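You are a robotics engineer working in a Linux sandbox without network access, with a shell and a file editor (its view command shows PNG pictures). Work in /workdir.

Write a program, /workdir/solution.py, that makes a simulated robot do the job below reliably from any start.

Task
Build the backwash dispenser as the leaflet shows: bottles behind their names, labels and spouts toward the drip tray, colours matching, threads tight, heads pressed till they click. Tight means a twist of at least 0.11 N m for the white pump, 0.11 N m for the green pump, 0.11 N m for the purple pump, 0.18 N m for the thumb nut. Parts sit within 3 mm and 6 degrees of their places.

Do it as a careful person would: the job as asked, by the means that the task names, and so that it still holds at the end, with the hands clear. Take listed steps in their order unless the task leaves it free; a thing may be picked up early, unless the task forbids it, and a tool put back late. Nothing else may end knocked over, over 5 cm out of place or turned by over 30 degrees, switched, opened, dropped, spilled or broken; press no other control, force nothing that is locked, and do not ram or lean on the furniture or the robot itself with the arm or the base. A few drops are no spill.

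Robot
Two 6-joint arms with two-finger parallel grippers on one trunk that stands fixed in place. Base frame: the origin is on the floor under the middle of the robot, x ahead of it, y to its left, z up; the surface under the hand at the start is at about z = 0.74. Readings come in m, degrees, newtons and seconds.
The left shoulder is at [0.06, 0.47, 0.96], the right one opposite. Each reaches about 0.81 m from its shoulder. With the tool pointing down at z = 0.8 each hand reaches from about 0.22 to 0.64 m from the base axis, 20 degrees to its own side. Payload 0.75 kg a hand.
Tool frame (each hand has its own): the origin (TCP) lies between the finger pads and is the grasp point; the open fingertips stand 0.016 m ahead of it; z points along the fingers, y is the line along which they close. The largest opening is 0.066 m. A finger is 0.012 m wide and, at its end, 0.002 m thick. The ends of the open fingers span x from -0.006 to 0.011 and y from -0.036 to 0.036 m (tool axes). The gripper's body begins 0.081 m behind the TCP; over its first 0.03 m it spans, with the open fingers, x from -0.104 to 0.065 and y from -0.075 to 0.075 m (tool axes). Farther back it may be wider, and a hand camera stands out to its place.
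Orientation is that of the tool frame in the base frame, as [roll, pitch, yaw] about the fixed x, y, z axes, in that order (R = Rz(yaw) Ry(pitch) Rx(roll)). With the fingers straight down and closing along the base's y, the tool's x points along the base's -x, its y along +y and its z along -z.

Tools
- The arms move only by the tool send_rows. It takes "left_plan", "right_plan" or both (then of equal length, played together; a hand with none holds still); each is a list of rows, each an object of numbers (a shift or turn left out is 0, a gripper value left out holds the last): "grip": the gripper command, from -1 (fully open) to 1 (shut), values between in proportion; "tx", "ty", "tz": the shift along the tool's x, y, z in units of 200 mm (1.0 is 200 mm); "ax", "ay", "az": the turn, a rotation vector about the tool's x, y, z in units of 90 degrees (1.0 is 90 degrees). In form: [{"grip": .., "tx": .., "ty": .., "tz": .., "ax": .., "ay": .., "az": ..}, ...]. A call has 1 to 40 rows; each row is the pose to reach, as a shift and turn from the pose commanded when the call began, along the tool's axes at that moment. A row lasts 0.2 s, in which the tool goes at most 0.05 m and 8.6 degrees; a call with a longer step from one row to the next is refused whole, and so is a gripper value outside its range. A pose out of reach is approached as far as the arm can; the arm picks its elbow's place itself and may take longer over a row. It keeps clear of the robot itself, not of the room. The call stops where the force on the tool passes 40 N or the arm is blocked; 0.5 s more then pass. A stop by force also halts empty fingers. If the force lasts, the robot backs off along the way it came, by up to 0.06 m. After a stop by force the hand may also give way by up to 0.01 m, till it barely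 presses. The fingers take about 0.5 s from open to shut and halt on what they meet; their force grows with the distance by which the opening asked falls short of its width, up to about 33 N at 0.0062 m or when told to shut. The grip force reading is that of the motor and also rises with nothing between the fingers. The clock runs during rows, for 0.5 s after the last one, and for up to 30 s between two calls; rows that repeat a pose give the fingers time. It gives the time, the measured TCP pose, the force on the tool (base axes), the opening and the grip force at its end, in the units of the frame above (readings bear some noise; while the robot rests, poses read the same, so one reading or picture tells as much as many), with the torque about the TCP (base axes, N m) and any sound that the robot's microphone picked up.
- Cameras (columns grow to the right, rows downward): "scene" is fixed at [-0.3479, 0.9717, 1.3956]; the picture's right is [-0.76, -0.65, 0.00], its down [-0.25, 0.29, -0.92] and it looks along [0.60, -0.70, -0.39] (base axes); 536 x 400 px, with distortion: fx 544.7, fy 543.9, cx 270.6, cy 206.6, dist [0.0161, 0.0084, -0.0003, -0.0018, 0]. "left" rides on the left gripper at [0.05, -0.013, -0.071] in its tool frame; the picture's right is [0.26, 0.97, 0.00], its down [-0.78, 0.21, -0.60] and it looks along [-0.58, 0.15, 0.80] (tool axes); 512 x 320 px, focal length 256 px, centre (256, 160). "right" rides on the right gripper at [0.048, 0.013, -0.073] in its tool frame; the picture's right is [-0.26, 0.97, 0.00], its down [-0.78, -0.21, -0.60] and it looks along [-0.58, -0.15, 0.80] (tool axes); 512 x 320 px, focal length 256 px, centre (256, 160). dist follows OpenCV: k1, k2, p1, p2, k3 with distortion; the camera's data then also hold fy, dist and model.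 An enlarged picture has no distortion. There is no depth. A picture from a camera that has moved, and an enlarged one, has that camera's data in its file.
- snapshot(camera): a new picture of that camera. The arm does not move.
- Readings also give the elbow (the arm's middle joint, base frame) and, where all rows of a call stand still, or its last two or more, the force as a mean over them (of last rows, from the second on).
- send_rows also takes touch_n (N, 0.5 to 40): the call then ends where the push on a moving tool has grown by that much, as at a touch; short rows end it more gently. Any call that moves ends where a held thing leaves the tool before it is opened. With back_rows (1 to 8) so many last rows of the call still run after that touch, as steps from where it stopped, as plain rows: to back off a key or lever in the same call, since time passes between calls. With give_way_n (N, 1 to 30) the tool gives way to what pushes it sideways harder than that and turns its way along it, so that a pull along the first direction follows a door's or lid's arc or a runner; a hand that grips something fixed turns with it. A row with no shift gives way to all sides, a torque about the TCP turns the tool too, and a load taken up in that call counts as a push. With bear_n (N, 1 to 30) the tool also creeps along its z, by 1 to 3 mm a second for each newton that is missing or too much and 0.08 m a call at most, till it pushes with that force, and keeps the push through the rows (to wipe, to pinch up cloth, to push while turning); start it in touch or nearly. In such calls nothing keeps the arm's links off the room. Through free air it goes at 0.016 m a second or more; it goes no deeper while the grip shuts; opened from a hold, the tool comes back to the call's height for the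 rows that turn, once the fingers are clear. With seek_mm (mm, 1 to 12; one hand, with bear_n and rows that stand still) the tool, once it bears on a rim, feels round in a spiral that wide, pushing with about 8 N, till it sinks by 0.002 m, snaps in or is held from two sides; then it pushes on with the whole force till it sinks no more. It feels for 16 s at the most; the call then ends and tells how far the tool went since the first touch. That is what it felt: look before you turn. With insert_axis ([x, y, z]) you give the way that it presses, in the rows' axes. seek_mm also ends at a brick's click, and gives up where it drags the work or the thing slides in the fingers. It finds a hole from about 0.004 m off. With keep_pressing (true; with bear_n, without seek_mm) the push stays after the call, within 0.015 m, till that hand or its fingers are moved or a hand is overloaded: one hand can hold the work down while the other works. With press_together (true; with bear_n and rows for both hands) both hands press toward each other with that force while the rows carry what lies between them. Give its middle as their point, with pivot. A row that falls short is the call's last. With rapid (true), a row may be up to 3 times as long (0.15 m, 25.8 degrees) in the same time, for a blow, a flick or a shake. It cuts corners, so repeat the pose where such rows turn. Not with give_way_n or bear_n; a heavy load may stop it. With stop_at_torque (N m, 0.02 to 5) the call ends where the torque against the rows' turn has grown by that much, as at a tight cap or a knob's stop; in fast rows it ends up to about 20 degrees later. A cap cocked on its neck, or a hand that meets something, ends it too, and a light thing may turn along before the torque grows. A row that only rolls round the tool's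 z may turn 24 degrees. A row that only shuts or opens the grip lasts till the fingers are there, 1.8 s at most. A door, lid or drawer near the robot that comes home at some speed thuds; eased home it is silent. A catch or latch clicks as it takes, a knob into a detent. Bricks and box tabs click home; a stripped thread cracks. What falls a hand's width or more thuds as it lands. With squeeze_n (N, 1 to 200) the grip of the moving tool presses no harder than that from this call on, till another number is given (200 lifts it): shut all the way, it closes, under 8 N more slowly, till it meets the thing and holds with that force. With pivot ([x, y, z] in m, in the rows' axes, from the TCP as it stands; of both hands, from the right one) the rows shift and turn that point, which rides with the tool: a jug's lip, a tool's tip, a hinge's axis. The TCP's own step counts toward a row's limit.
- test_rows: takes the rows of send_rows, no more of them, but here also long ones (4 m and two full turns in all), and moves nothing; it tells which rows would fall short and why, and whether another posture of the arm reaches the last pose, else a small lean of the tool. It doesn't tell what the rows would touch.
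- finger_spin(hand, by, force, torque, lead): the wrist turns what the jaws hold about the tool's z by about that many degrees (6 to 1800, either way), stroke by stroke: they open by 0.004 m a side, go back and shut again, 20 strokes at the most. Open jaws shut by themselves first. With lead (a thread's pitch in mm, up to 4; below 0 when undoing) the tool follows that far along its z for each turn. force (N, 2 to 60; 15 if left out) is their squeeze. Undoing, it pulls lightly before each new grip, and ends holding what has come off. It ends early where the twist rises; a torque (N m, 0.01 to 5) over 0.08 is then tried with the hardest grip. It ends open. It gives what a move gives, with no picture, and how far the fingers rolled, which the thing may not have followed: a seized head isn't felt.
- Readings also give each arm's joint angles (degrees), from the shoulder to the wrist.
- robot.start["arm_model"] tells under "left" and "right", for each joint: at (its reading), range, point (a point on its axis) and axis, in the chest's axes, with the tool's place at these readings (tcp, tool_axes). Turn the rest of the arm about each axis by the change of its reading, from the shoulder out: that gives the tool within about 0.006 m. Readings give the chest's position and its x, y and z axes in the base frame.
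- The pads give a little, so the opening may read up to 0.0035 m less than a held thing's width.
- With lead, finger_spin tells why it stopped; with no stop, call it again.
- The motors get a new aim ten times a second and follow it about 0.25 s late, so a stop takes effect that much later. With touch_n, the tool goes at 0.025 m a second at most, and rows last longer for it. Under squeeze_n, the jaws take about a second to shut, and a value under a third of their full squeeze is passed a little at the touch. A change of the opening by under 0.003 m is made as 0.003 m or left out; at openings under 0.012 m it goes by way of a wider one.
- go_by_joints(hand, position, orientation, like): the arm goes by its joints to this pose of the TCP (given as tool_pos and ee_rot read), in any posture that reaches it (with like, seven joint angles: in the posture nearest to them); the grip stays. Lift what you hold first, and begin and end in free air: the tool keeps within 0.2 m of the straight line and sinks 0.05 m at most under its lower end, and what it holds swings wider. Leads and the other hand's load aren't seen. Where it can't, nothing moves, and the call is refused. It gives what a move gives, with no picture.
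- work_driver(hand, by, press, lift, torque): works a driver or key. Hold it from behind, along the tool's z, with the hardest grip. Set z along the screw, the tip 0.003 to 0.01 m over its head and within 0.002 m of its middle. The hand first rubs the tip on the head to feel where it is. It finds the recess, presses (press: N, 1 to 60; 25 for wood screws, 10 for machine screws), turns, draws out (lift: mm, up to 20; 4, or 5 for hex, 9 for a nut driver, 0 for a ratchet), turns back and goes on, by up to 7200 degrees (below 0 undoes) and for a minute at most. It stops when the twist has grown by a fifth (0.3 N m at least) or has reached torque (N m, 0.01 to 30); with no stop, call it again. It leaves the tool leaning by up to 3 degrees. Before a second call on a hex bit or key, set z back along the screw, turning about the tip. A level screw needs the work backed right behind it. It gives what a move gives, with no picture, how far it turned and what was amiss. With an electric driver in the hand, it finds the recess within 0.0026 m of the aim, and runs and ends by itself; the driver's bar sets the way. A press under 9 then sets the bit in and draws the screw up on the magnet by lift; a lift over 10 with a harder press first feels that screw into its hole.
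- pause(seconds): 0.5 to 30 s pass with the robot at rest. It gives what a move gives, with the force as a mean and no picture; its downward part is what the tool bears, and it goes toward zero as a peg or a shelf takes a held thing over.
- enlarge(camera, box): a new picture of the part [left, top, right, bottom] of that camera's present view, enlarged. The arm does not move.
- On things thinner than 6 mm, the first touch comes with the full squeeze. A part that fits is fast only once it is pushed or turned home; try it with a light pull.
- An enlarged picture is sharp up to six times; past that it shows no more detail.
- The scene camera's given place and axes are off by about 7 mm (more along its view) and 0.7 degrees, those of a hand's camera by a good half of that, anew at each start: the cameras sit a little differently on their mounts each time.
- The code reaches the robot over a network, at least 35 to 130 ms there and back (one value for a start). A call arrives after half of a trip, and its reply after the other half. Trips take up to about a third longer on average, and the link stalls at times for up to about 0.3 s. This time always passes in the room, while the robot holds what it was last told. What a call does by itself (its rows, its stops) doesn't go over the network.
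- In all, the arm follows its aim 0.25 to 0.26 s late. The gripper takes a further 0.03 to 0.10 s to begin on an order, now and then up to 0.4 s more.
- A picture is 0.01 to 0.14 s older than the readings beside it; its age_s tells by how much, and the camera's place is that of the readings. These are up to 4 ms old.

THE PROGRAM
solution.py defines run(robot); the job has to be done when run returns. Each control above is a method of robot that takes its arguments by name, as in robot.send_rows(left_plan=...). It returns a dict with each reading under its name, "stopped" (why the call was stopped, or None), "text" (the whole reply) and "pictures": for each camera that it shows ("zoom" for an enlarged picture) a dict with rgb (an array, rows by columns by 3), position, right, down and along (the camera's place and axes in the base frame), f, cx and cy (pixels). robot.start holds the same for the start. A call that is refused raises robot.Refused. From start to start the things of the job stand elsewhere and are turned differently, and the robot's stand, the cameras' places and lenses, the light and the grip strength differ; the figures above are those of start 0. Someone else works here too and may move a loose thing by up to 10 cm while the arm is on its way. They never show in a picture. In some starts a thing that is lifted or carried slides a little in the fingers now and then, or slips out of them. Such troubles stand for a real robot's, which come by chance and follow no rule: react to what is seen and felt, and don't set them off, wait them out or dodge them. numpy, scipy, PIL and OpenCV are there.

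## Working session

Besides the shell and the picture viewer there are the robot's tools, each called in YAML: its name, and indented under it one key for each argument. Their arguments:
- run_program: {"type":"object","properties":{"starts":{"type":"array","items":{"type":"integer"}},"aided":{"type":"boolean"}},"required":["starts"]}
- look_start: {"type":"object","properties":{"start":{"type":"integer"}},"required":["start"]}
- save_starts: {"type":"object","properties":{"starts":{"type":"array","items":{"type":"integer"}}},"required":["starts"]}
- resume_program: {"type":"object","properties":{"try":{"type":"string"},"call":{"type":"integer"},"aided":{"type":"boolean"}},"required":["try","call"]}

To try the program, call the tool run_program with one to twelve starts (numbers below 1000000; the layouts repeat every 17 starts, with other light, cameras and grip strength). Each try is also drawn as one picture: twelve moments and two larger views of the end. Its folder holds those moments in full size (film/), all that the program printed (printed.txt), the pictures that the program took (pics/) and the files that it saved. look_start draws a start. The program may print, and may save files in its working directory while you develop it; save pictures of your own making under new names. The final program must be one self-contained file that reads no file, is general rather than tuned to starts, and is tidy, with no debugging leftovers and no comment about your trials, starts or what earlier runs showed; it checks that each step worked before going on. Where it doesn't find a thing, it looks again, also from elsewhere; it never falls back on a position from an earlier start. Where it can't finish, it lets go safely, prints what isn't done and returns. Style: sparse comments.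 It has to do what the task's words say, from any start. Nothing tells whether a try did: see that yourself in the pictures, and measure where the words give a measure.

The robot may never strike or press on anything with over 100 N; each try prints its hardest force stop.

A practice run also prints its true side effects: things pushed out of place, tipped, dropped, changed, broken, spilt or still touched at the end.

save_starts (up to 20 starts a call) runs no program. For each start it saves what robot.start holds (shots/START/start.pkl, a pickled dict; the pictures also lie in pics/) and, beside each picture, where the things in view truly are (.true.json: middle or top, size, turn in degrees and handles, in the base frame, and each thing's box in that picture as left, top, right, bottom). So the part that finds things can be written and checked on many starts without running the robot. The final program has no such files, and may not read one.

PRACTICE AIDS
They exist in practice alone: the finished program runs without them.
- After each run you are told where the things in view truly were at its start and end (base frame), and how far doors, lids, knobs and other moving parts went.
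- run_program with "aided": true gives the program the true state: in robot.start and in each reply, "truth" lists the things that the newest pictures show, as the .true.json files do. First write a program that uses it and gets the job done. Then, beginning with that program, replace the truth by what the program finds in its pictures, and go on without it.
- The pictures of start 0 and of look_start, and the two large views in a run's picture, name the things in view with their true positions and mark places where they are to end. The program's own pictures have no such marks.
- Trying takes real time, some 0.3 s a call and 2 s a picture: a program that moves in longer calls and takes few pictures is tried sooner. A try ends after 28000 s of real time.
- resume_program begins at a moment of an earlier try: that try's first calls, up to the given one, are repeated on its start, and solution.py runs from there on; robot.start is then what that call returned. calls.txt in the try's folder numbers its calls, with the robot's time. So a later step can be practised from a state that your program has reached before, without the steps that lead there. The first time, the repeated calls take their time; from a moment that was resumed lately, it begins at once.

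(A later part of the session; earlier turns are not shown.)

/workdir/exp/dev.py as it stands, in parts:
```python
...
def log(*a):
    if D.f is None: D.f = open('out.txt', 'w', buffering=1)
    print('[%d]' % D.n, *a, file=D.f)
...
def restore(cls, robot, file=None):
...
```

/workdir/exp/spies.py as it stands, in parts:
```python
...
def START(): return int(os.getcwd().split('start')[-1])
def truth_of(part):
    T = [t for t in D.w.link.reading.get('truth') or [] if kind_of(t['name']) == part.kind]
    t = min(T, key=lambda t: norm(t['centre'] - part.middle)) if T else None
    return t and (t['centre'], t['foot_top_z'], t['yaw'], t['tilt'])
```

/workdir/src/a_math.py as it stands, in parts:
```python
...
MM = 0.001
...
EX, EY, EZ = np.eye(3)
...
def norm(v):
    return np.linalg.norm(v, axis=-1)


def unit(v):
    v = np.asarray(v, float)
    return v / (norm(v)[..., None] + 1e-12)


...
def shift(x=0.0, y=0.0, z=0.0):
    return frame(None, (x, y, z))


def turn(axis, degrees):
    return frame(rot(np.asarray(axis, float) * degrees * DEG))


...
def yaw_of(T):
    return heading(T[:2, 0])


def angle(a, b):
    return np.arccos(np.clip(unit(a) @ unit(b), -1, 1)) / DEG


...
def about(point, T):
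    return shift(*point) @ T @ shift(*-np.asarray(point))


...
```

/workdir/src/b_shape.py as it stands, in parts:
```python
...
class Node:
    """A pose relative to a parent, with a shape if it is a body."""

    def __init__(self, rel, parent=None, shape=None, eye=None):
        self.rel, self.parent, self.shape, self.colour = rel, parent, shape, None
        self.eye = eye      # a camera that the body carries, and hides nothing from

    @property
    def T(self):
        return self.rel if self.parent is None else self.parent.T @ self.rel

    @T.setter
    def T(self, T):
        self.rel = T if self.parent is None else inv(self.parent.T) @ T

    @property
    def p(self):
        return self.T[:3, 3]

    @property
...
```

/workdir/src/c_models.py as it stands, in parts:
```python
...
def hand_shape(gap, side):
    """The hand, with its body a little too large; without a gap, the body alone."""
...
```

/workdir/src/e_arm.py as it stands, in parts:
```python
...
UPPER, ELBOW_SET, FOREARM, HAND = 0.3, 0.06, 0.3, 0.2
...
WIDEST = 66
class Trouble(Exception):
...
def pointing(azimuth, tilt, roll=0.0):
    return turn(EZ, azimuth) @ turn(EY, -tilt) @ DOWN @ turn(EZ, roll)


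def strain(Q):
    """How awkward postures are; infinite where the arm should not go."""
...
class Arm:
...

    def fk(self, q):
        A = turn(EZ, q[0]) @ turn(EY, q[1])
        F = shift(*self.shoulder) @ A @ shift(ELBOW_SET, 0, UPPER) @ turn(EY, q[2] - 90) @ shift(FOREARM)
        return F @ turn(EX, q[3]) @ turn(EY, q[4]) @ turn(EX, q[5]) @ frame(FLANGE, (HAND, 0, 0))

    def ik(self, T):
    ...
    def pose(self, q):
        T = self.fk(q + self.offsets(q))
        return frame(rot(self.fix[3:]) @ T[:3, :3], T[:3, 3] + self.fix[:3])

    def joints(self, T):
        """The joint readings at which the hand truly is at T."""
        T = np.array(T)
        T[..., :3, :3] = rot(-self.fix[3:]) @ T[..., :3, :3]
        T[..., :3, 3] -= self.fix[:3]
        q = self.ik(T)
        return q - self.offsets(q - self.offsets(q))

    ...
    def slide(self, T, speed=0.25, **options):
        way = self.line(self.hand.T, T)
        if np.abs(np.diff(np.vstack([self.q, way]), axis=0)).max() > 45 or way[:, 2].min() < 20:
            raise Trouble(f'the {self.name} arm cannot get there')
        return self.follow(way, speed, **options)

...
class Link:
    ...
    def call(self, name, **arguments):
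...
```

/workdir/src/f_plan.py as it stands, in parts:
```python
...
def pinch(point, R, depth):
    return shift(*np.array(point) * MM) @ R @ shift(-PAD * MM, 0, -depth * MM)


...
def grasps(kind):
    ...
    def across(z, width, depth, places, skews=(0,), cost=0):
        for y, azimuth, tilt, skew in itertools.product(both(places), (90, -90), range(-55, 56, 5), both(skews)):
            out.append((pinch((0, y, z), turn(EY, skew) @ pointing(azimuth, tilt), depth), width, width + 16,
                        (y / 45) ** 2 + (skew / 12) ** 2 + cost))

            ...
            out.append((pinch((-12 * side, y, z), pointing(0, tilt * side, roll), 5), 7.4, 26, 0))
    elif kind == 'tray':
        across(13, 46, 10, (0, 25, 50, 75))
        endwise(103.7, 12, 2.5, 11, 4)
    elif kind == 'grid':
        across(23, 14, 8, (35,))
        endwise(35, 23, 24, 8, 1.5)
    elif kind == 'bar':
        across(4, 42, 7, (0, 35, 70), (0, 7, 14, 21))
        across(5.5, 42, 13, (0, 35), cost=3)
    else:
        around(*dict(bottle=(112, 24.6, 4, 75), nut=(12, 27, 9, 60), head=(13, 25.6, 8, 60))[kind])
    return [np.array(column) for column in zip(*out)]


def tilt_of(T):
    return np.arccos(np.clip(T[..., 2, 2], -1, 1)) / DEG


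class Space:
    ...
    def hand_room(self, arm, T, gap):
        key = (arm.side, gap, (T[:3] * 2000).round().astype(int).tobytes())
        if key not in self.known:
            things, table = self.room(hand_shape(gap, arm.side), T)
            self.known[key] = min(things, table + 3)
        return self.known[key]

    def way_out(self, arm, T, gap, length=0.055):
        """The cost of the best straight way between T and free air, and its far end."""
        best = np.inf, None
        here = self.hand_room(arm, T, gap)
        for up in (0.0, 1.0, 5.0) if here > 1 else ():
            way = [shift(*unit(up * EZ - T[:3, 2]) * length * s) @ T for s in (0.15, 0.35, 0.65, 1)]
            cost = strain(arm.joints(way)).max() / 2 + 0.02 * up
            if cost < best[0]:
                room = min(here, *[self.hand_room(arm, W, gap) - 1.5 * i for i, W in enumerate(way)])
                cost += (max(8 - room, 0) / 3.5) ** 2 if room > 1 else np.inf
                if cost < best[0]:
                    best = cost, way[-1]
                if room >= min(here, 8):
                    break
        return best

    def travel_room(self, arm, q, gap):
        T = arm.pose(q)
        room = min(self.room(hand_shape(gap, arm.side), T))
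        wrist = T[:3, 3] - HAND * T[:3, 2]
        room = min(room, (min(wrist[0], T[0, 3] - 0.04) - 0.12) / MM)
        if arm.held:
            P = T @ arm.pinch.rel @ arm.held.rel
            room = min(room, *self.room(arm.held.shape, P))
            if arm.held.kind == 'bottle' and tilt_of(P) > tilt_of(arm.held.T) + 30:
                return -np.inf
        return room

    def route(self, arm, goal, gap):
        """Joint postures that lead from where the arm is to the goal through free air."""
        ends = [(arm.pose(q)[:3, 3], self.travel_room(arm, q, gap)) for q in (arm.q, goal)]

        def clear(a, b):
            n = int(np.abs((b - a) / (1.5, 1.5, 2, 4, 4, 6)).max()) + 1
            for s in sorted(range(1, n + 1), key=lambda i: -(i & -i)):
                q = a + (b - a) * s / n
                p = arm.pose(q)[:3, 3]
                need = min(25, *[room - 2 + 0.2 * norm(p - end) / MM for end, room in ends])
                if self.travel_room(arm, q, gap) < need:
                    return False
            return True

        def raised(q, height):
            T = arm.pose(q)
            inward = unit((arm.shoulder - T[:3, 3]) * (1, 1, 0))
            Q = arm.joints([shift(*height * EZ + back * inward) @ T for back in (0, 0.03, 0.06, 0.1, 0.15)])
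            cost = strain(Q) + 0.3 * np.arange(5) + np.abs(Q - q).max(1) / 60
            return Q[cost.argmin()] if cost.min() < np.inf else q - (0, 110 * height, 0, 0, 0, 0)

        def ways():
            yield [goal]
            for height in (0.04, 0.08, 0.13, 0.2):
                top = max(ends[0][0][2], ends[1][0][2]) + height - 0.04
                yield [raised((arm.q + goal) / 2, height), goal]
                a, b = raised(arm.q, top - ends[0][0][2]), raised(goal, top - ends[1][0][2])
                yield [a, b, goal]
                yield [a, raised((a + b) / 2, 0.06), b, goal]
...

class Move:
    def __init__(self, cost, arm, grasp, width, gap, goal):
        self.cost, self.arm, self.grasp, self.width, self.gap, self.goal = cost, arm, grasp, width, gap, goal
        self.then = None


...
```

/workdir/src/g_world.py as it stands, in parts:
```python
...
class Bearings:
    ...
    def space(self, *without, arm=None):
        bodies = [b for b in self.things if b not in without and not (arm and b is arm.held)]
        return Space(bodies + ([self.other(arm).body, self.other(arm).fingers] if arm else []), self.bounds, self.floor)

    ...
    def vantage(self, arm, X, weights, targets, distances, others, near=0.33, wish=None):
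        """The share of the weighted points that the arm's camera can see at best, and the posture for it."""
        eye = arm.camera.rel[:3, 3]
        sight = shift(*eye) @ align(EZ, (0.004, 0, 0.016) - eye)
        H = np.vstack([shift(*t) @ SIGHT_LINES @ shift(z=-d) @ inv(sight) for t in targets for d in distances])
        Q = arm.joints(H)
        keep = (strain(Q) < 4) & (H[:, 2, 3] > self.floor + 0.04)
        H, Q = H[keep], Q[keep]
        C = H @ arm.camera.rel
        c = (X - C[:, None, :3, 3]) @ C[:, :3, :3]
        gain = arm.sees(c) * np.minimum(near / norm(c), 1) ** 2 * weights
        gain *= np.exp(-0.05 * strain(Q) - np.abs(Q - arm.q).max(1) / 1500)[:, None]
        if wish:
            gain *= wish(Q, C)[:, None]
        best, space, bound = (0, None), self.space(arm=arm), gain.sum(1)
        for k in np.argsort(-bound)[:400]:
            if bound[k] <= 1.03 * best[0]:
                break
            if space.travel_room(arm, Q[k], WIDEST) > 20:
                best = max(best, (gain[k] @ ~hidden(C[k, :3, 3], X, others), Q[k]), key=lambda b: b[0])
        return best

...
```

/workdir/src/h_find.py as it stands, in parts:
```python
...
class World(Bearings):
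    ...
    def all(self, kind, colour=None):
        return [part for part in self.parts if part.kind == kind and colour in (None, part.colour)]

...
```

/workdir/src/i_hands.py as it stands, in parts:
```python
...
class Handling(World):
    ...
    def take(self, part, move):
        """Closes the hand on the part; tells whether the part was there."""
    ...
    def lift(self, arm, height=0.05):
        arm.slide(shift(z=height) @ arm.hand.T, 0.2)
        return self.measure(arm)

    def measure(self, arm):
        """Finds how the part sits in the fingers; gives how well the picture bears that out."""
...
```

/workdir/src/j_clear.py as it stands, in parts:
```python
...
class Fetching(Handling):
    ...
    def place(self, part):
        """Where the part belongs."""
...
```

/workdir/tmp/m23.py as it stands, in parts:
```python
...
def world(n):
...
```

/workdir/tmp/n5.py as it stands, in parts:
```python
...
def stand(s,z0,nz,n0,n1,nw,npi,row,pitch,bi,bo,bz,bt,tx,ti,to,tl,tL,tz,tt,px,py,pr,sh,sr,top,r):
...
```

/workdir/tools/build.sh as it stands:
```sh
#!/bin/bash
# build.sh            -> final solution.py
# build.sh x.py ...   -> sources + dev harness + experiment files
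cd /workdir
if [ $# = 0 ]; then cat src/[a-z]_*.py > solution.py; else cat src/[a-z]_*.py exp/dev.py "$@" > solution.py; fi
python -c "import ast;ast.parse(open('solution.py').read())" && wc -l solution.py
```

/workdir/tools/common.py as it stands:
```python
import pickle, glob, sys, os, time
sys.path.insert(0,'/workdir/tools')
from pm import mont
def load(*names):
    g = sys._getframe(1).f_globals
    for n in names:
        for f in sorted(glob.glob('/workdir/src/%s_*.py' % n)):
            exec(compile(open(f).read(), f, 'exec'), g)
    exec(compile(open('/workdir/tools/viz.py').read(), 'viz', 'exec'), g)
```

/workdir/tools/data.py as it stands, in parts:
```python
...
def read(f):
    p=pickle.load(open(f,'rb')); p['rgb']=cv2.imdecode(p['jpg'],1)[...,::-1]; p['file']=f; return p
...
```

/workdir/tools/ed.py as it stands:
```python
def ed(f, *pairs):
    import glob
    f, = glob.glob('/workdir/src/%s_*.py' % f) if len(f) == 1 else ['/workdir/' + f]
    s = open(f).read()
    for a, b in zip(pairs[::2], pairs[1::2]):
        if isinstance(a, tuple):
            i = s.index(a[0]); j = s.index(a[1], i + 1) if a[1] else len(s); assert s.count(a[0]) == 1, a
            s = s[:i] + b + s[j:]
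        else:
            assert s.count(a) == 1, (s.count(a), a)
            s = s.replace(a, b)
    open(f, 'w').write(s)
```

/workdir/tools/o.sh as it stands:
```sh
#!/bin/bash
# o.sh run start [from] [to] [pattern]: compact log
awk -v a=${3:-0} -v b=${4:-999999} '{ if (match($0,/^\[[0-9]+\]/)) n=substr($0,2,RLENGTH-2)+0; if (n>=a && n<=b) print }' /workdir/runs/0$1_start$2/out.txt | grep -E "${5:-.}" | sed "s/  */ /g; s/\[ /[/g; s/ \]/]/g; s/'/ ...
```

View /workdir/runs/022_start36/film.png

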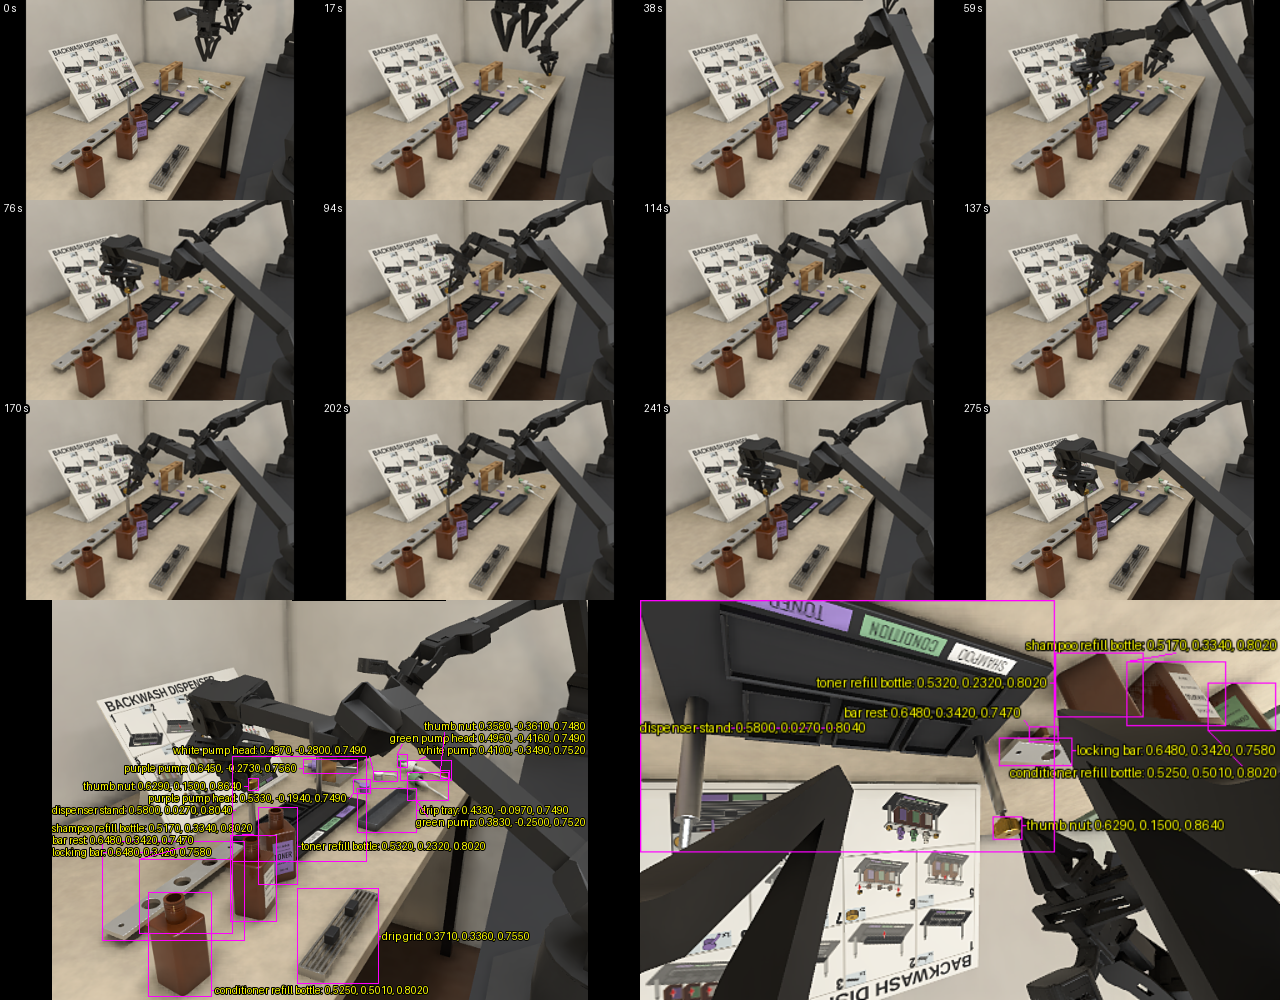

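```bash
cd /workdir
PYTHONPATH=tools python - <<'E'
from ed import ed
ed('f', ('    def travel_room', '\n\nclass Move'), '''    def travel_room(self, arm, q, gap):
        """How far the hand and its load are from things, the table and the robot's trunk, in mm."""
        T = arm.pose(q)
        room = self.room(hand_shape(gap, arm.side), T)
        if arm.held:
            room = np.minimum(room, self.room(arm.held.shape, T @ arm.load))
        return np.r_[room, (T[0, 3] - max(HAND * T[0, 2], 0.04) - 0.12) / MM]

    def ways(self, arm, goal):
        """Ever more roundabout ways to the goal."""
        def raised(q, height):
            T = arm.pose(q)
            inward = unit((arm.shoulder - T[:3, 3]) * (1, 1, 0))
            Q = arm.joints([shift(*height * EZ + back * inward) @ T for back in (0, 0.03, 0.06, 0.1, 0.15)])
            cost = strain(Q) + 0.3 * np.arange(5) + np.abs(Q - q).max(1) / 60
            return Q[cost.argmin()] if cost.min() < np.inf else q - (0, 110 * height, 0, 0, 0, 0)
        yield [goal]
        heights = np.array([arm.pose(q)[2, 3] for q in (arm.q, goal)])
        for height in (0.04, 0.08, 0.13, 0.2):
            yield [raised((arm.q + goal) / 2, height), goal]
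            a, b = map(raised, (arm.q, goal), heights.max() + height - 0.04 - heights)
            yield [a, b, goal]
            yield [a, raised((a + b) / 2, 0.06), b, goal]
        chance = np.random.default_rng(0)
        for _ in range(200):
            a, b = [raised(q, chance.uniform(0.02, 0.2)) + chance.normal(0, 3, 6) for q in (arm.q, goal)]
            middle = (a + b) / 2 + chance.normal(0, (10, 15, 15, 30, 25, 30))
            if strain(np.array([a, middle, b])).max() < np.inf:
                yield [a, middle, b, goal]

    def levelled(self, arm, way):
        """The way, changed so that an open bottle stays nearly upright on it."""
        def level(q):
            T = arm.pose(q)
            up = (T @ arm.load)[:3, 2]
            return arm.joints(about(T[:3, 3], turn(unit(np.cross(up, EZ)), max(angle(up, EZ) - 12, 0))) @ T)
        return [level(q) for a, b in zip([arm.q] + way, way) for q in np.linspace(a, b, 6)[1:]][:-1] + way[-1:]

    def route(self, arm, goal, gap):
        """Joint postures that lead from where the arm is to the goal through free air."""
        ends = [(arm.pose(q)[:3, 3], self.travel_room(arm, q, gap) - (2, 2, 15)) for q in (arm.q, goal)]
        upright = arm.held and arm.held.kind == 'bottle'

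        def clear(a, b, wanted):
            n = int(np.abs((b - a) / (1.5, 1.5, 2, 4, 4, 6)).max()) + 1
            for s in sorted(range(1, n + 1), key=lambda i: -(i & -i)):
                q = a + (b - a) * s / n
                T = arm.pose(q)
                need = np.min([room + norm(T[:3, 3] - p) / 0.125 * np.array([wanted, wanted, 0]) for p, room in ends], axis=0)
                if (self.travel_room(arm, q, gap) < np.minimum(need, wanted)).any():
                    return False
                if upright and (tilt_of(T @ arm.load) > tilt_of(arm.held.T) + 30 or q[4] < 8 or np.abs(q).max() > 175):
                    return False
            return True
        for wanted in (25, 8):
            for way in self.ways(arm, goal):
                way = self.levelled(arm, way) if upright else way
                if all(clear(a, b, wanted) for a, b in zip([arm.q] + way, way)):
                    return way
        raise Trouble(f'the {arm.name} arm finds no free way')
''', "cost += (max(8 - room, 0) / 3.5) ** 2 if room > 1", "cost += (max(8 - room, 0) / 3.5) ** 2 + max(3.5 - room, 0) ** 2 if room > 1",
"across(4, 42, 7, (0, 35, 70), (0, 7, 14, 21))", "across(4, 42, 7, (0, 35, 70, 125), (0, 7, 14, 21))")
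ed('g', 'space.travel_room(arm, Q[k], WIDEST) > 20', 'space.travel_room(arm, Q[k], WIDEST).min() > 20')
ed('e', '''    def fk(self, q):''', '''    @property
    def load(self):
        return self.pinch.rel @ self.held.rel

    def fk(self, q):''')
E
grep -n "class Move" -B4 src/f_plan.py
cat > exp/e14.py <<'E'
@guarded
def run(robot):
    w = restore(Job, robot)
    part, = w.all('bar'); arm = w.arms[0]
    y, skew, tilt = {34: (35, 0, 40), 36: (70, 0, 40), 38: (125, 0, 40), 39: (0, 21, 30)}[START()]
    if part.T[0, 0] < 0: part.T = part.T @ turn(EZ, 180)
    G = pinch((0, y, 4), turn(EY, -skew) @ pointing(-90, tilt), 7)
    log(arm.joints(part.T @ G), w.space(part).hand_room(arm, part.T @ G, 58))
    move = Move(0, arm, G, 42, 58, part.T)
    w.take(part, move); w.lift(arm)
    for k in range(4):
        log(truth_of(part)); w.link.call('pause', seconds=10); w.measure(arm)
    H = arm.hand.T
    for k in range(3):
        arm.slide(shift(-0.05, 0, 0.08) @ H, 0.7); arm.slide(H, 0.7); w.measure(arm); log(truth_of(part))
E
tools/build.sh exp/spies.py exp/e14.py
```

```text
160-                    return way
161-        raise Trouble(f'the {arm.name} arm finds no free way')
162-
163-
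164:class Move:
2268 solution.py
```

run_program:
  starts: [34,36,38,39]
  aided: true

```text
start 34: the program ran to its end; ended at 73 s after 30 calls; force stops 0; side effects: bw bar is still touched; picture: runs/023_start34/film.png
truly, at the start (base frame, m): shampoo refill bottle middle [0.527, 0.346, 0.802], turned -87.0 degrees; conditioner refill bottle middle [0.449, 0.448, 0.802], turned 71.0 degrees; toner refill bottle middle [0.583, 0.26, 0.802], turned -82.0 degrees; locking bar middle [0.669, 0.354, 0.758], turned -84.0 degrees; drip tray middle [0.426, -0.145, 0.749], turned -87.0 degrees; drip grid middle [0.395, 0.218, 0.755], turned -103.0 degrees; white pump middle [0.452, -0.434, 0.755], turned 64.0 degrees; white pump head middle [0.572, -0.353, 0.749], turned -44.0 degrees; green pump middle [0.472, -0.069, 0.759], turned 120.0 degrees; green pump head middle [0.665, -0.503, 0.749], turned -13.0 degrees; purple pump middle [0.394, -0.481, 0.755], turned 49.0 degrees; purple pump head middle [0.556, -0.277, 0.749], turned -96.0 degrees; thumb nut middle [0.386, -0.377, 0.748], turned -159.0 degrees; thumb nut middle [0.442, -0.318, 0.748], turned -112.0 degrees; pump holder middle [0.664, -0.303, 0.796], turned -87.0 degrees; large hot roller middle [0.447, 0.927, 0.758], turned -87.0 degrees
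truly, at the end (base frame, m): shampoo refill bottle middle [0.527, 0.346, 0.802], turned -87.0 degrees; conditioner refill bottle middle [0.449, 0.448, 0.802], turned 71.0 degrees; toner refill bottle middle [0.583, 0.26, 0.802], turned -82.0 degrees; locking bar middle [0.662, 0.353, 0.797], turned -84.0 degrees; drip tray middle [0.426, -0.145, 0.749], turned -87.0 degrees; drip grid middle [0.395, 0.218, 0.755], turned -103.0 degrees; white pump middle [0.452, -0.434, 0.755], turned 64.0 degrees; white pump head middle [0.572, -0.353, 0.749], turned -44.0 degrees; green pump middle [0.472, -0.069, 0.759], turned 120.0 degrees; green pump head middle [0.665, -0.503, 0.749], turned -13.0 degrees; purple pump middle [0.394, -0.481, 0.755], turned 49.0 degrees; purple pump head middle [0.556, -0.277, 0.749], turned -96.0 degrees; thumb nut middle [0.386, -0.377, 0.748], turned -159.0 degrees; thumb nut middle [0.442, -0.318, 0.748], turned -112.0 degrees; bar rest middle [0.669, 0.353, 0.747], turned -84.0 degrees; leaflet middle [0.856, 0.086, 0.873], turned -87.0 degrees

start 36: the program ran to its end; ended at 68 s after 25 calls; force stops 0; side effects: none; picture: runs/023_start36/film.png
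truly, at the start (base frame, m): shampoo refill bottle middle [0.517, 0.334, 0.802], turned -85.0 degrees; conditioner refill bottle middle [0.525, 0.501, 0.802], turned -10.0 degrees; toner refill bottle middle [0.532, 0.232, 0.802], turned -130.0 degrees; locking bar middle [0.648, 0.342, 0.758], turned -93.0 degrees; drip tray middle [0.433, -0.097, 0.749], turned 82.0 degrees; drip grid middle [0.371, 0.336, 0.755], turned 88.0 degrees; white pump middle [0.41, -0.349, 0.752], turned 175.0 degrees; white pump head middle [0.497, -0.28, 0.749], turned -78.0 degrees; green pump middle [0.383, -0.25, 0.752], turned 148.0 degrees; green pump head middle [0.495, -0.416, 0.749], turned 27.0 degrees; purple pump middle [0.645, -0.273, 0.756], turned -93.0 degrees; purple pump head middle [0.533, -0.194, 0.749], turned 54.0 degrees; thumb nut middle [0.358, -0.361, 0.748], turned 86.0 degrees; thumb nut middle [0.345, -0.423, 0.748], turned 5.0 degrees; dispenser stand middle [0.574, 0.021, 0.804], turned -93.0 degrees; pump holder middle [0.613, -0.282, 0.796], turned -93.0 degrees
truly, at the end (base frame, m): shampoo refill bottle middle [0.517, 0.334, 0.802], turned -85.0 degrees; conditioner refill bottle middle [0.525, 0.501, 0.802], turned -10.0 degrees; toner refill bottle middle [0.514, 0.238, 0.802], turned -112.0 degrees; locking bar middle [0.597, 0.35, 0.753], turned -87.0 degrees; drip tray middle [0.433, -0.097, 0.749], turned 82.0 degrees; drip grid middle [0.371, 0.336, 0.755], turned 88.0 degrees; white pump middle [0.41, -0.349, 0.752], turned 175.0 degrees; white pump head middle [0.497, -0.28, 0.749], turned -78.0 degrees; green pump middle [0.383, -0.25, 0.752], turned 148.0 degrees; green pump head middle [0.495, -0.416, 0.749], turned 27.0 degrees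; purple pump middle [0.645, -0.273, 0.756], turned -93.0 degrees; purple pump head middle [0.533, -0.194, 0.749], turned 54.0 degrees; thumb nut middle [0.358, -0.361, 0.748], turned 86.0 degrees; thumb nut middle [0.345, -0.423, 0.748], turned 5.0 degrees; bar rest middle [0.636, 0.359, 0.747], turned -99.0 degrees; dispenser stand middle [0.574, 0.021, 0.804], turned -93.0 degrees
<run_path>.Slipped: the bar slipped out

start 38: the program ran to its end; ended at 11 s after 6 calls; force stops 0; side effects: none; picture: runs/023_start38/film.png
truly, at the start (base frame, m): shampoo refill bottle middle [0.488, 0.295, 0.802], turned -72.0 degrees; conditioner refill bottle middle [0.532, 0.426, 0.802], turned -13.0 degrees; toner refill bottle middle [0.492, 0.195, 0.802], turned -66.0 degrees; locking bar middle [0.621, 0.284, 0.758], turned -110.0 degrees; drip tray middle [0.356, -0.161, 0.749], turned -101.0 degrees; drip grid middle [0.384, 0.208, 0.755], turned -103.0 degrees; white pump middle [0.338, -0.335, 0.755], turned -57.0 degrees; white pump head middle [0.452, -0.354, 0.749], turned -101.0 degrees; green pump middle [0.613, -0.471, 0.752], turned 11.0 degrees; green pump head middle [0.428, -0.425, 0.749], turned -120.0 degrees; purple pump middle [0.648, -0.263, 0.755], turned -31.0 degrees; purple pump head middle [0.445, -0.246, 0.749], turned -105.0 degrees; thumb nut middle [0.685, -0.387, 0.748], turned -142.0 degrees; thumb nut middle [0.355, -0.508, 0.748], turned 88.0 degrees; pump holder middle [0.546, -0.321, 0.796], turned -101.0 degrees; dispenser stand middle [0.53, -0.026, 0.804], turned -96.0 degrees
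truly, at the end (base frame, m): shampoo refill bottle middle [0.488, 0.295, 0.802], turned -72.0 degrees; conditioner refill bottle middle [0.532, 0.426, 0.802], turned -13.0 degrees; toner refill bottle middle [0.492, 0.195, 0.802], turned -66.0 degrees; locking bar middle [0.621, 0.284, 0.758], turned -110.0 degrees; drip tray middle [0.356, -0.161, 0.749], turned -101.0 degrees; drip grid middle [0.384, 0.208, 0.755], turned -103.0 degrees; white pump middle [0.338, -0.335, 0.755], turned -57.0 degrees; white pump head middle [0.452, -0.354, 0.749], turned -101.0 degrees; green pump middle [0.613, -0.471, 0.752], turned 11.0 degrees; green pump head middle [0.428, -0.425, 0.749], turned -120.0 degrees; purple pump middle [0.648, -0.263, 0.755], turned -31.0 degrees; purple pump head middle [0.445, -0.246, 0.749], turned -105.0 degrees; thumb nut middle [0.685, -0.387, 0.748], turned -142.0 degrees; thumb nut middle [0.355, -0.508, 0.748], turned 88.0 degrees; bar rest middle [0.621, 0.284, 0.747], turned -110.0 degrees; pump holder middle [0.546, -0.321, 0.796], turned -101.0 degrees
<run_path>.Trouble: the left arm cannot get there

start 39: the program ran to its end; ended at 66 s after 24 calls; force stops 0; side effects: none; picture: runs/023_start39/film.png
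truly, at the start (base frame, m): shampoo refill bottle middle [0.489, 0.361, 0.802], turned -104.0 degrees; conditioner refill bottle middle [0.412, 0.49, 0.802], turned -46.0 degrees; toner refill bottle middle [0.504, 0.281, 0.802], turned -77.0 degrees; locking bar middle [0.627, 0.368, 0.758], turned -90.0 degrees; drip tray middle [0.339, -0.11, 0.749], turned -80.0 degrees; drip grid middle [0.346, 0.184, 0.755], turned -99.0 degrees; white pump middle [0.656, -0.515, 0.755], turned -65.0 degrees; white pump head middle [0.414, -0.29, 0.749], turned -56.0 degrees; green pump middle [0.645, 0.09, 0.755], turned 112.0 degrees; green pump head middle [0.485, -0.429, 0.749], turned 4.0 degrees; purple pump middle [0.408, -0.001, 0.755], turned 93.0 degrees; purple pump head middle [0.553, -0.152, 0.749], turned -85.0 degrees; thumb nut middle [0.42, -0.209, 0.748], turned -56.0 degrees; thumb nut middle [0.364, -0.398, 0.748], turned 87.0 degrees; dispenser stand middle [0.537, 0.038, 0.804], turned -88.0 degrees; pump holder middle [0.627, -0.303, 0.796], turned -83.0 degrees
truly, at the end (base frame, m): shampoo refill bottle middle [0.489, 0.361, 0.802], turned -104.0 degrees; conditioner refill bottle middle [0.412, 0.49, 0.802], turned -46.0 degrees; toner refill bottle middle [0.504, 0.281, 0.802], turned -77.0 degrees; locking bar middle [0.651, 0.359, 0.758], turned -93.0 degrees; drip tray middle [0.339, -0.11, 0.749], turned -80.0 degrees; drip grid middle [0.346, 0.184, 0.755], turned -99.0 degrees; white pump middle [0.656, -0.515, 0.755], turned -65.0 degrees; white pump head middle [0.414, -0.29, 0.749], turned -56.0 degrees; green pump middle [0.645, 0.09, 0.755], turned 112.0 degrees; green pump head middle [0.485, -0.429, 0.749], turned 4.0 degrees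; purple pump middle [0.408, -0.001, 0.755], turned 93.0 degrees; purple pump head middle [0.553, -0.152, 0.749], turned -85.0 degrees; thumb nut middle [0.42, -0.209, 0.748], turned -56.0 degrees; thumb nut middle [0.364, -0.398, 0.748], turned 87.0 degrees; bar rest middle [0.632, 0.367, 0.747], turned -90.0 degrees; dispenser stand middle [0.537, 0.038, 0.804], turned -88.0 degrees
<run_path>.Slipped: the bar slipped out
```

```bash
cd /workdir && for s in 34 36 39; do echo == $s; W=200 tools/o.sh 23 $s 0 999 '^\[' | sed 's/, sd,.*deg,/ /' | head -24; done
```

```text
== 34
[4] [3.54 71.03 34.92 -38.35 75.59 99.43] 10.817034272276757
[6] track (True, bar, 0.95 79, [-0.9 0.62 0.01] mm [0.03 0.01 0.] deg, [0.04 0.01 0.23] mm [-0.01 -0.08 0.01] deg)
[8] track (True, bar, 0.94 69, [0.03 -0.02 -0.01] mm [-0.01 0.01 -0.1] deg, [-0.08 0. -0.37] mm [-0.01 0.04 0.01] deg)
[11] take (True, bar, gap 41.4 of 42.0, [0.06 -1.49 1.31] mm [-0.24 -0.5 -0.16] deg)
[13] measure (0.91 54, [-0.01 -1.36 -0.05] mm [-0.09 0.05 -0.65] deg  gap 41.4, ([-0.5, -0.2, -3.5]))
[13] ([0.663, 0.353, 0.795], [0.79, 0.8], -84.0, 2)
[15] measure (0.90 54, [0.03 -0.02 -0.04] mm [0.02 0.07 -0.] deg  gap 41.4, ([-0.7, 0.2, -3.9]))
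[15] ([0.663, 0.352, 0.795], [0.79, 0.8], -84.0, 2)
[17] measure (0.90 54, [-0.01 -0.01 0.02] mm [-0.03 0.06 0.04] deg  gap 41.4, ([0.1, -0.4, -4.3]))
[17] ([0.663, 0.352, 0.795], [0.79, 0.8], -84.0, 2)
[19] measure (0.92 54, [-0.04 -0.01 0.07] mm [-0.07 0.04 0.1] deg  gap 41.4, ([0.4, 0.1, -3.6]))
[19] ([0.663, 0.352, 0.795], [0.79, 0.801], -84.0, 2)
[21] measure (0.92 54, [0.06 0.01 -0.11] mm [0.13 0.1 -0.1] deg  gap 41.4, ([-0.7, 0.2, -4.9]))
[24] measure (0.88 54, [-0.02 0.01 0.05] mm [-0.12 -0.03 0.09] deg  gap 41.4, ([-9.6, -0.1, -1.]))
[24] ([0.663, 0.352, 0.8], [0.794, 0.805], -84.0, 2)
[27] measure (0.89 55, [0.04 -0.03 -0.06] mm [0.13 0.09 -0.08] deg  gap 41.4, ([-9. , 0.5, 0.1]))
[27] ([0.663, 0.352, 0.797], [0.792, 0.803], -84.0, 2)
[30] measure (0.90 55, [-0.02 -0.02 0.05] mm [-0.05 0.03 0.08] deg  gap 41.4, ([-9.4, -0.8, -0.8]))
[30] ([0.662, 0.353, 0.797], [0.791, 0.802], -84.0, 1)
[30] end: real 42 s, cpu 2 s, clock None
== 36
[4] [8.02 71.39 33.53 -43.29 82.14 108.23] 10.1847105
[6] track (True, bar, 0.92 90, [1.48 3.22 -0.1] mm [-0.1 0.02 -0.69] deg, [-0.93 -0.03 -4.68] mm [-0.06 0.17 0.05] deg)
[8] track (True, bar, 0.94 81, [1.42 -0.77 0.] mm [-0.04 0.01 -0.05] deg, [0.03 -0.01 0.12] mm [-0.02 0.12 0.02] deg)
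[13] take (True, bar, gap 41.3 of 42.0, [-11.04 -9.08 -9.59] mm [-0.29 0.59 -1.12] deg)
[15] measure (0.63 52, [-2.38 -4.11 4.07] mm [0.17 13.58 -0.96] deg  gap 41.3, ([2.5, 1.4, -4.8]))
[15] ([0.629, 0.343, 0.786], [0.746, 0.826], -92.0, 15)
[17] measure (0.70 52, [-1.07 -1.46 1.06] mm [-1.01 0.16 0.6] deg  gap 41.3, ([1.6, -0.7, -3.7]))
[17] ([0.629, 0.343, 0.786], [0.746, 0.826], -92.0, 15)
[19] measure (0.74 14, [1.7 -3.09 -2.19] mm [-1.41 0.26 0.43] deg  gap 41.3, ([1.5, -0.3, -4.2]))
[19] ([0.629, 0.343, 0.786], [0.746, 0.827], -92.0, 15)
[21] measure (0.91 52, [1.33 -1.25 -1.66] mm [-0.74 0.13 -0.1] deg  gap 41.3, ([1.6, 0.3, -3.4]))
[21] ([0.629, 0.343, 0.786], [0.746, 0.827], -92.0, 15)
[23] measure (0.90 51, [0.54 0.02 -0.59] mm [0.2 0.01 -0.03] deg  gap 41.3, ([1.6, -0.9, -3.6]))
[25] * send_rows stopped in row 6 (left hand): the held thing left the tool; the commanded pose is now the measured one None
[25] Traceback (most recent call last):
[25] end: real 47 s, cpu 2 s, clock 67.5
== 39
[4] [1.22 49.2 78.59 -51.37 43.14 130.] 0.21672797784510767
[6] track (True, bar, 0.90 71, [1.68 0.36 -0.03] mm [0.05 0.01 0.09] deg, [-0.17 0.12 -1.21] mm [-0.05 -0.15 -0.03] deg)
[8] track (True, bar, 0.90 70, [0.04 -0.06 0.01] mm [0.01 0.01 -0.11] deg, [0.08 -0.06 0.53] mm [-0.02 -0.02 0.] deg)
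[13] take (True, bar, gap 41.0 of 42.0, [-0.39 3.41 -0.06] mm [-0.68 -0.35 -0.16] deg)
[15] measure (0.85 60, [0.52 3.39 0.88] mm [-0.04 0.08 -0.74] deg  gap 41.0, ([3.2, 0.4, -4.1]))
[15] ([0.627, 0.365, 0.793], [0.788, 0.797], -90.0, 1)
[17] measure (0.82 60, [-0.14 0.08 0.4] mm [0.21 -0.38 0.26] deg  gap 41.0, ([4.6, 0.5, -4.4]))
[17] ([0.628, 0.365, 0.793], [0.789, 0.798], -90.0, 1)
[19] measure (0.86 60, [-0.44 0. 0.46] mm [-0.21 -0.02 0.15] deg  gap 41.0, ([5.4, 0.3, -4.1]))
[19] ([0.628, 0.365, 0.793], [0.789, 0.798], -90.0, 1)
[21] measure (0.69 13, [-6.94 2.87 -4.84] mm [0.81 15.66 1.65] deg  gap 0.0, ([2.7, 0. , -2.]))
[21] ([0.651, 0.359, 0.758], [0.754, 0.762], -93.0, 0)
[23] measure (0.77 10, [0.73 1.11 -1.11] mm [-0.65 -0.38 0.96] deg  gap 0.0, ([2.3, 0.9, -3.2]))
[24] * send_rows stopped in row 1 (left hand): the held thing left the tool; the commanded pose is now the measured one None
[24] Traceback (most recent call last):
[24] end: real 33 s, cpu 2 s, clock 66.2
```

```bash
cd /workdir && cat > tmp/m24.py <<'E'
import sys; sys.argv=sys.argv[:1]
exec(open('tmp/m23.py').read())
np.set_printoptions(precision=0, suppress=True, linewidth=200)
for n in range(17):
    w=world(n); bar,=w.all('bar'); arm=w.arms[0]
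    if bar.T[0,0]<0: bar.T=bar.T@turn(EZ,180)
    s='%2d stand %.3f %.3f %3.0f bar %.3f %.3f %3.0f |'%(n,*w.stand.p[:2],yaw_of(w.stand.T),*bar.p[:2],yaw_of(bar.T))
    for T in (bar.T,w.place(bar)):
        for y,skew in ((35,0),(35,10),(60,0),(60,10)):
            H=np.array([[shift(z=z)@T@pinch((0,y,4),turn(EY,-skew)@pointing(-90,t),6) for t in range(-20,71,5)] for z in (0,.04)])
            c=strain(arm.ik(H)).max(0); s+=' %4.1f(%2d)'%(c.min(),c.argmin()*5-20)
        s+=' |'
    print(s)
E
python tmp/m24.py; python - <<'E'
import pickle
S=pickle.load(open('/workdir/shots/0/start.pkl','rb'))
print([(j['range']) for j in S['arm_model']['left']['joints']] if 'joints' in S['arm_model']['left'] else S['arm_model']['left'])
E
```

```text
 0 stand 0.598 -0.007   3 bar 0.675 0.359   7 |  inf(-20)  1.1(20)  inf(-20)  0.8(20) |  inf(-20)  inf(-20)  inf(-20)  6.3(60) |
 1 stand 0.593 0.103   3 bar 0.610 0.434   5 |  0.0(10)  0.0(-20)  0.0( 5)  0.0(-20) |  2.3(60)  0.3(60)  1.1(60)  0.1(60) |
 2 stand 0.574 0.024  -3 bar 0.640 0.352  -3 |  3.8(10)  0.0(15)  3.7( 5)  0.0( 5) |  inf(-20)  5.4(55)  inf(-20)  2.7(55) |
 3 stand 0.529 -0.031  -3 bar 0.575 0.285  -7 |  0.0(-5)  0.0(-20)  0.0(-15)  0.0(-20) |  5.5(65)  1.8(60)  2.6(65)  0.5(60) |
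 4 stand 0.534 -0.030  -7 bar 0.623 0.281 -20 |  inf(-20)  0.2(-5)  inf(-20)  0.2(-10) |  inf(-20)  inf(-20)  inf(-20)  3.2(55) |
 5 stand 0.541 0.039   3 bar 0.630 0.371  -0 |  1.1(15)  0.0(-10)  1.1(10)  0.0(-15) |  0.0(65)  0.0(50)  0.0(60)  0.0(40) |
 6 stand 0.492 -0.033   2 bar 0.527 0.307  -2 |  0.0(-20)  0.0(-20)  0.0(-20)  0.0(-20) |  0.0(60)  0.0(50)  0.0(50)  0.0(40) |
 7 stand 0.538 -0.000  -1 bar 0.598 0.349  -1 |  0.0( 5)  0.0(-20)  0.0(-5)  0.0(-20) |  2.1(65)  0.3(60)  0.8(65)  0.0(60) |
 8 stand 0.557 0.077   7 bar 0.548 0.397  12 |  0.0(-20)  0.0(-20)  0.0(-20)  0.0(-20) |  0.0(55)  0.0(40)  0.0(50)  0.0(30) |
 9 stand 0.550 0.051  -2 bar 0.616 0.378  -1 |  0.2(15)  0.0(-20)  0.2(10)  0.0(-20) |  1.3(60)  0.1(60)  0.5(60)  0.0(60) |
10 stand 0.549 0.050   2 bar 0.578 0.407  -8 |  0.0(-20)  0.0(-20)  0.0(-20)  0.0(-20) |  0.1(65)  0.0(55)  0.0(60)  0.0(45) |
11 stand 0.577 -0.073   3 bar 0.603 0.299   5 |  0.0(15)  0.0(-10)  0.0( 5)  0.0(-20) |  inf(-20)  inf(-20)  inf(-20)  inf(-20) |
12 stand 0.588 0.084   5 bar 0.649 0.402  11 |  1.0(25)  0.0( 5)  0.8(25)  0.0( 0) |  1.3(65)  0.1(60)  0.5(60)  0.0(60) |
13 stand 0.541 0.069   3 bar 0.566 0.418   2 |  0.0(-20)  0.0(-20)  0.0(-20)  0.0(-20) |  0.0(60)  0.0(40)  0.0(50)  0.0(30) |
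14 stand 0.575 0.023   7 bar 0.585 0.385  16 |  0.0(-15)  0.0(-20)  0.0(-20)  0.0(-20) |  1.5(65)  0.2(60)  0.4(65)  0.0(60) |
15 stand 0.532 0.005  -5 bar 0.668 0.342  -5 |  inf(-20)  3.0( 5)  inf(-20)  2.9( 5) |  4.0(65)  0.8(55)  2.1(60)  0.3(60) |
16 stand 0.528 0.013   0 bar 0.586 0.357  -1 |  0.0(-20)  0.0(-20)  0.0(-20)  0.0(-20) |  0.2(65)  0.0(55)  0.0(65)  0.0(45) |
{'at': [62.58, 33.06, 0.0, 39.15, 0.06, 109.23, 62.27], 'range': [[-175.0, 175.0], [-104.0, 70.0], [0.0, 0.0], [2.0, 178.0], [-175.0, 175.0], [-105.0, 126.0], [-175.0, 175.0]], 'point': [[0.06, 0.47, -0.048], [0.06, 0.47, 0.0], [0.06, 0.47, 0.0], [0.1583, 0.2804, 0.2189], [0.246, 0.1114, 0.28], [0.2899, 0.0268, 0.3106], [0.2886, 0.0291, 0.2059]], 'axis': [[0.0, 0.0, -1.0], [0.8877, 0.4605, 0.0], [0.0, 0.0, 0.0], [0.8877, 0.4605, 0.0], [-0.4384, 0.8452, -0.3055], [0.8878, 0.4602, -0.001], [0.0124, -0.0218, 0.9997]], 'slides': [False, False, False, False, False, False, False], 'tcp': [0.2875, 0.0312, 0.1109], 'tool_axes': [[-0.9999, 0.0049, 0.0117], [0.0052, 0.9998, 0.0218], [-0.0116, 0.0218, -0.9997]]}
```

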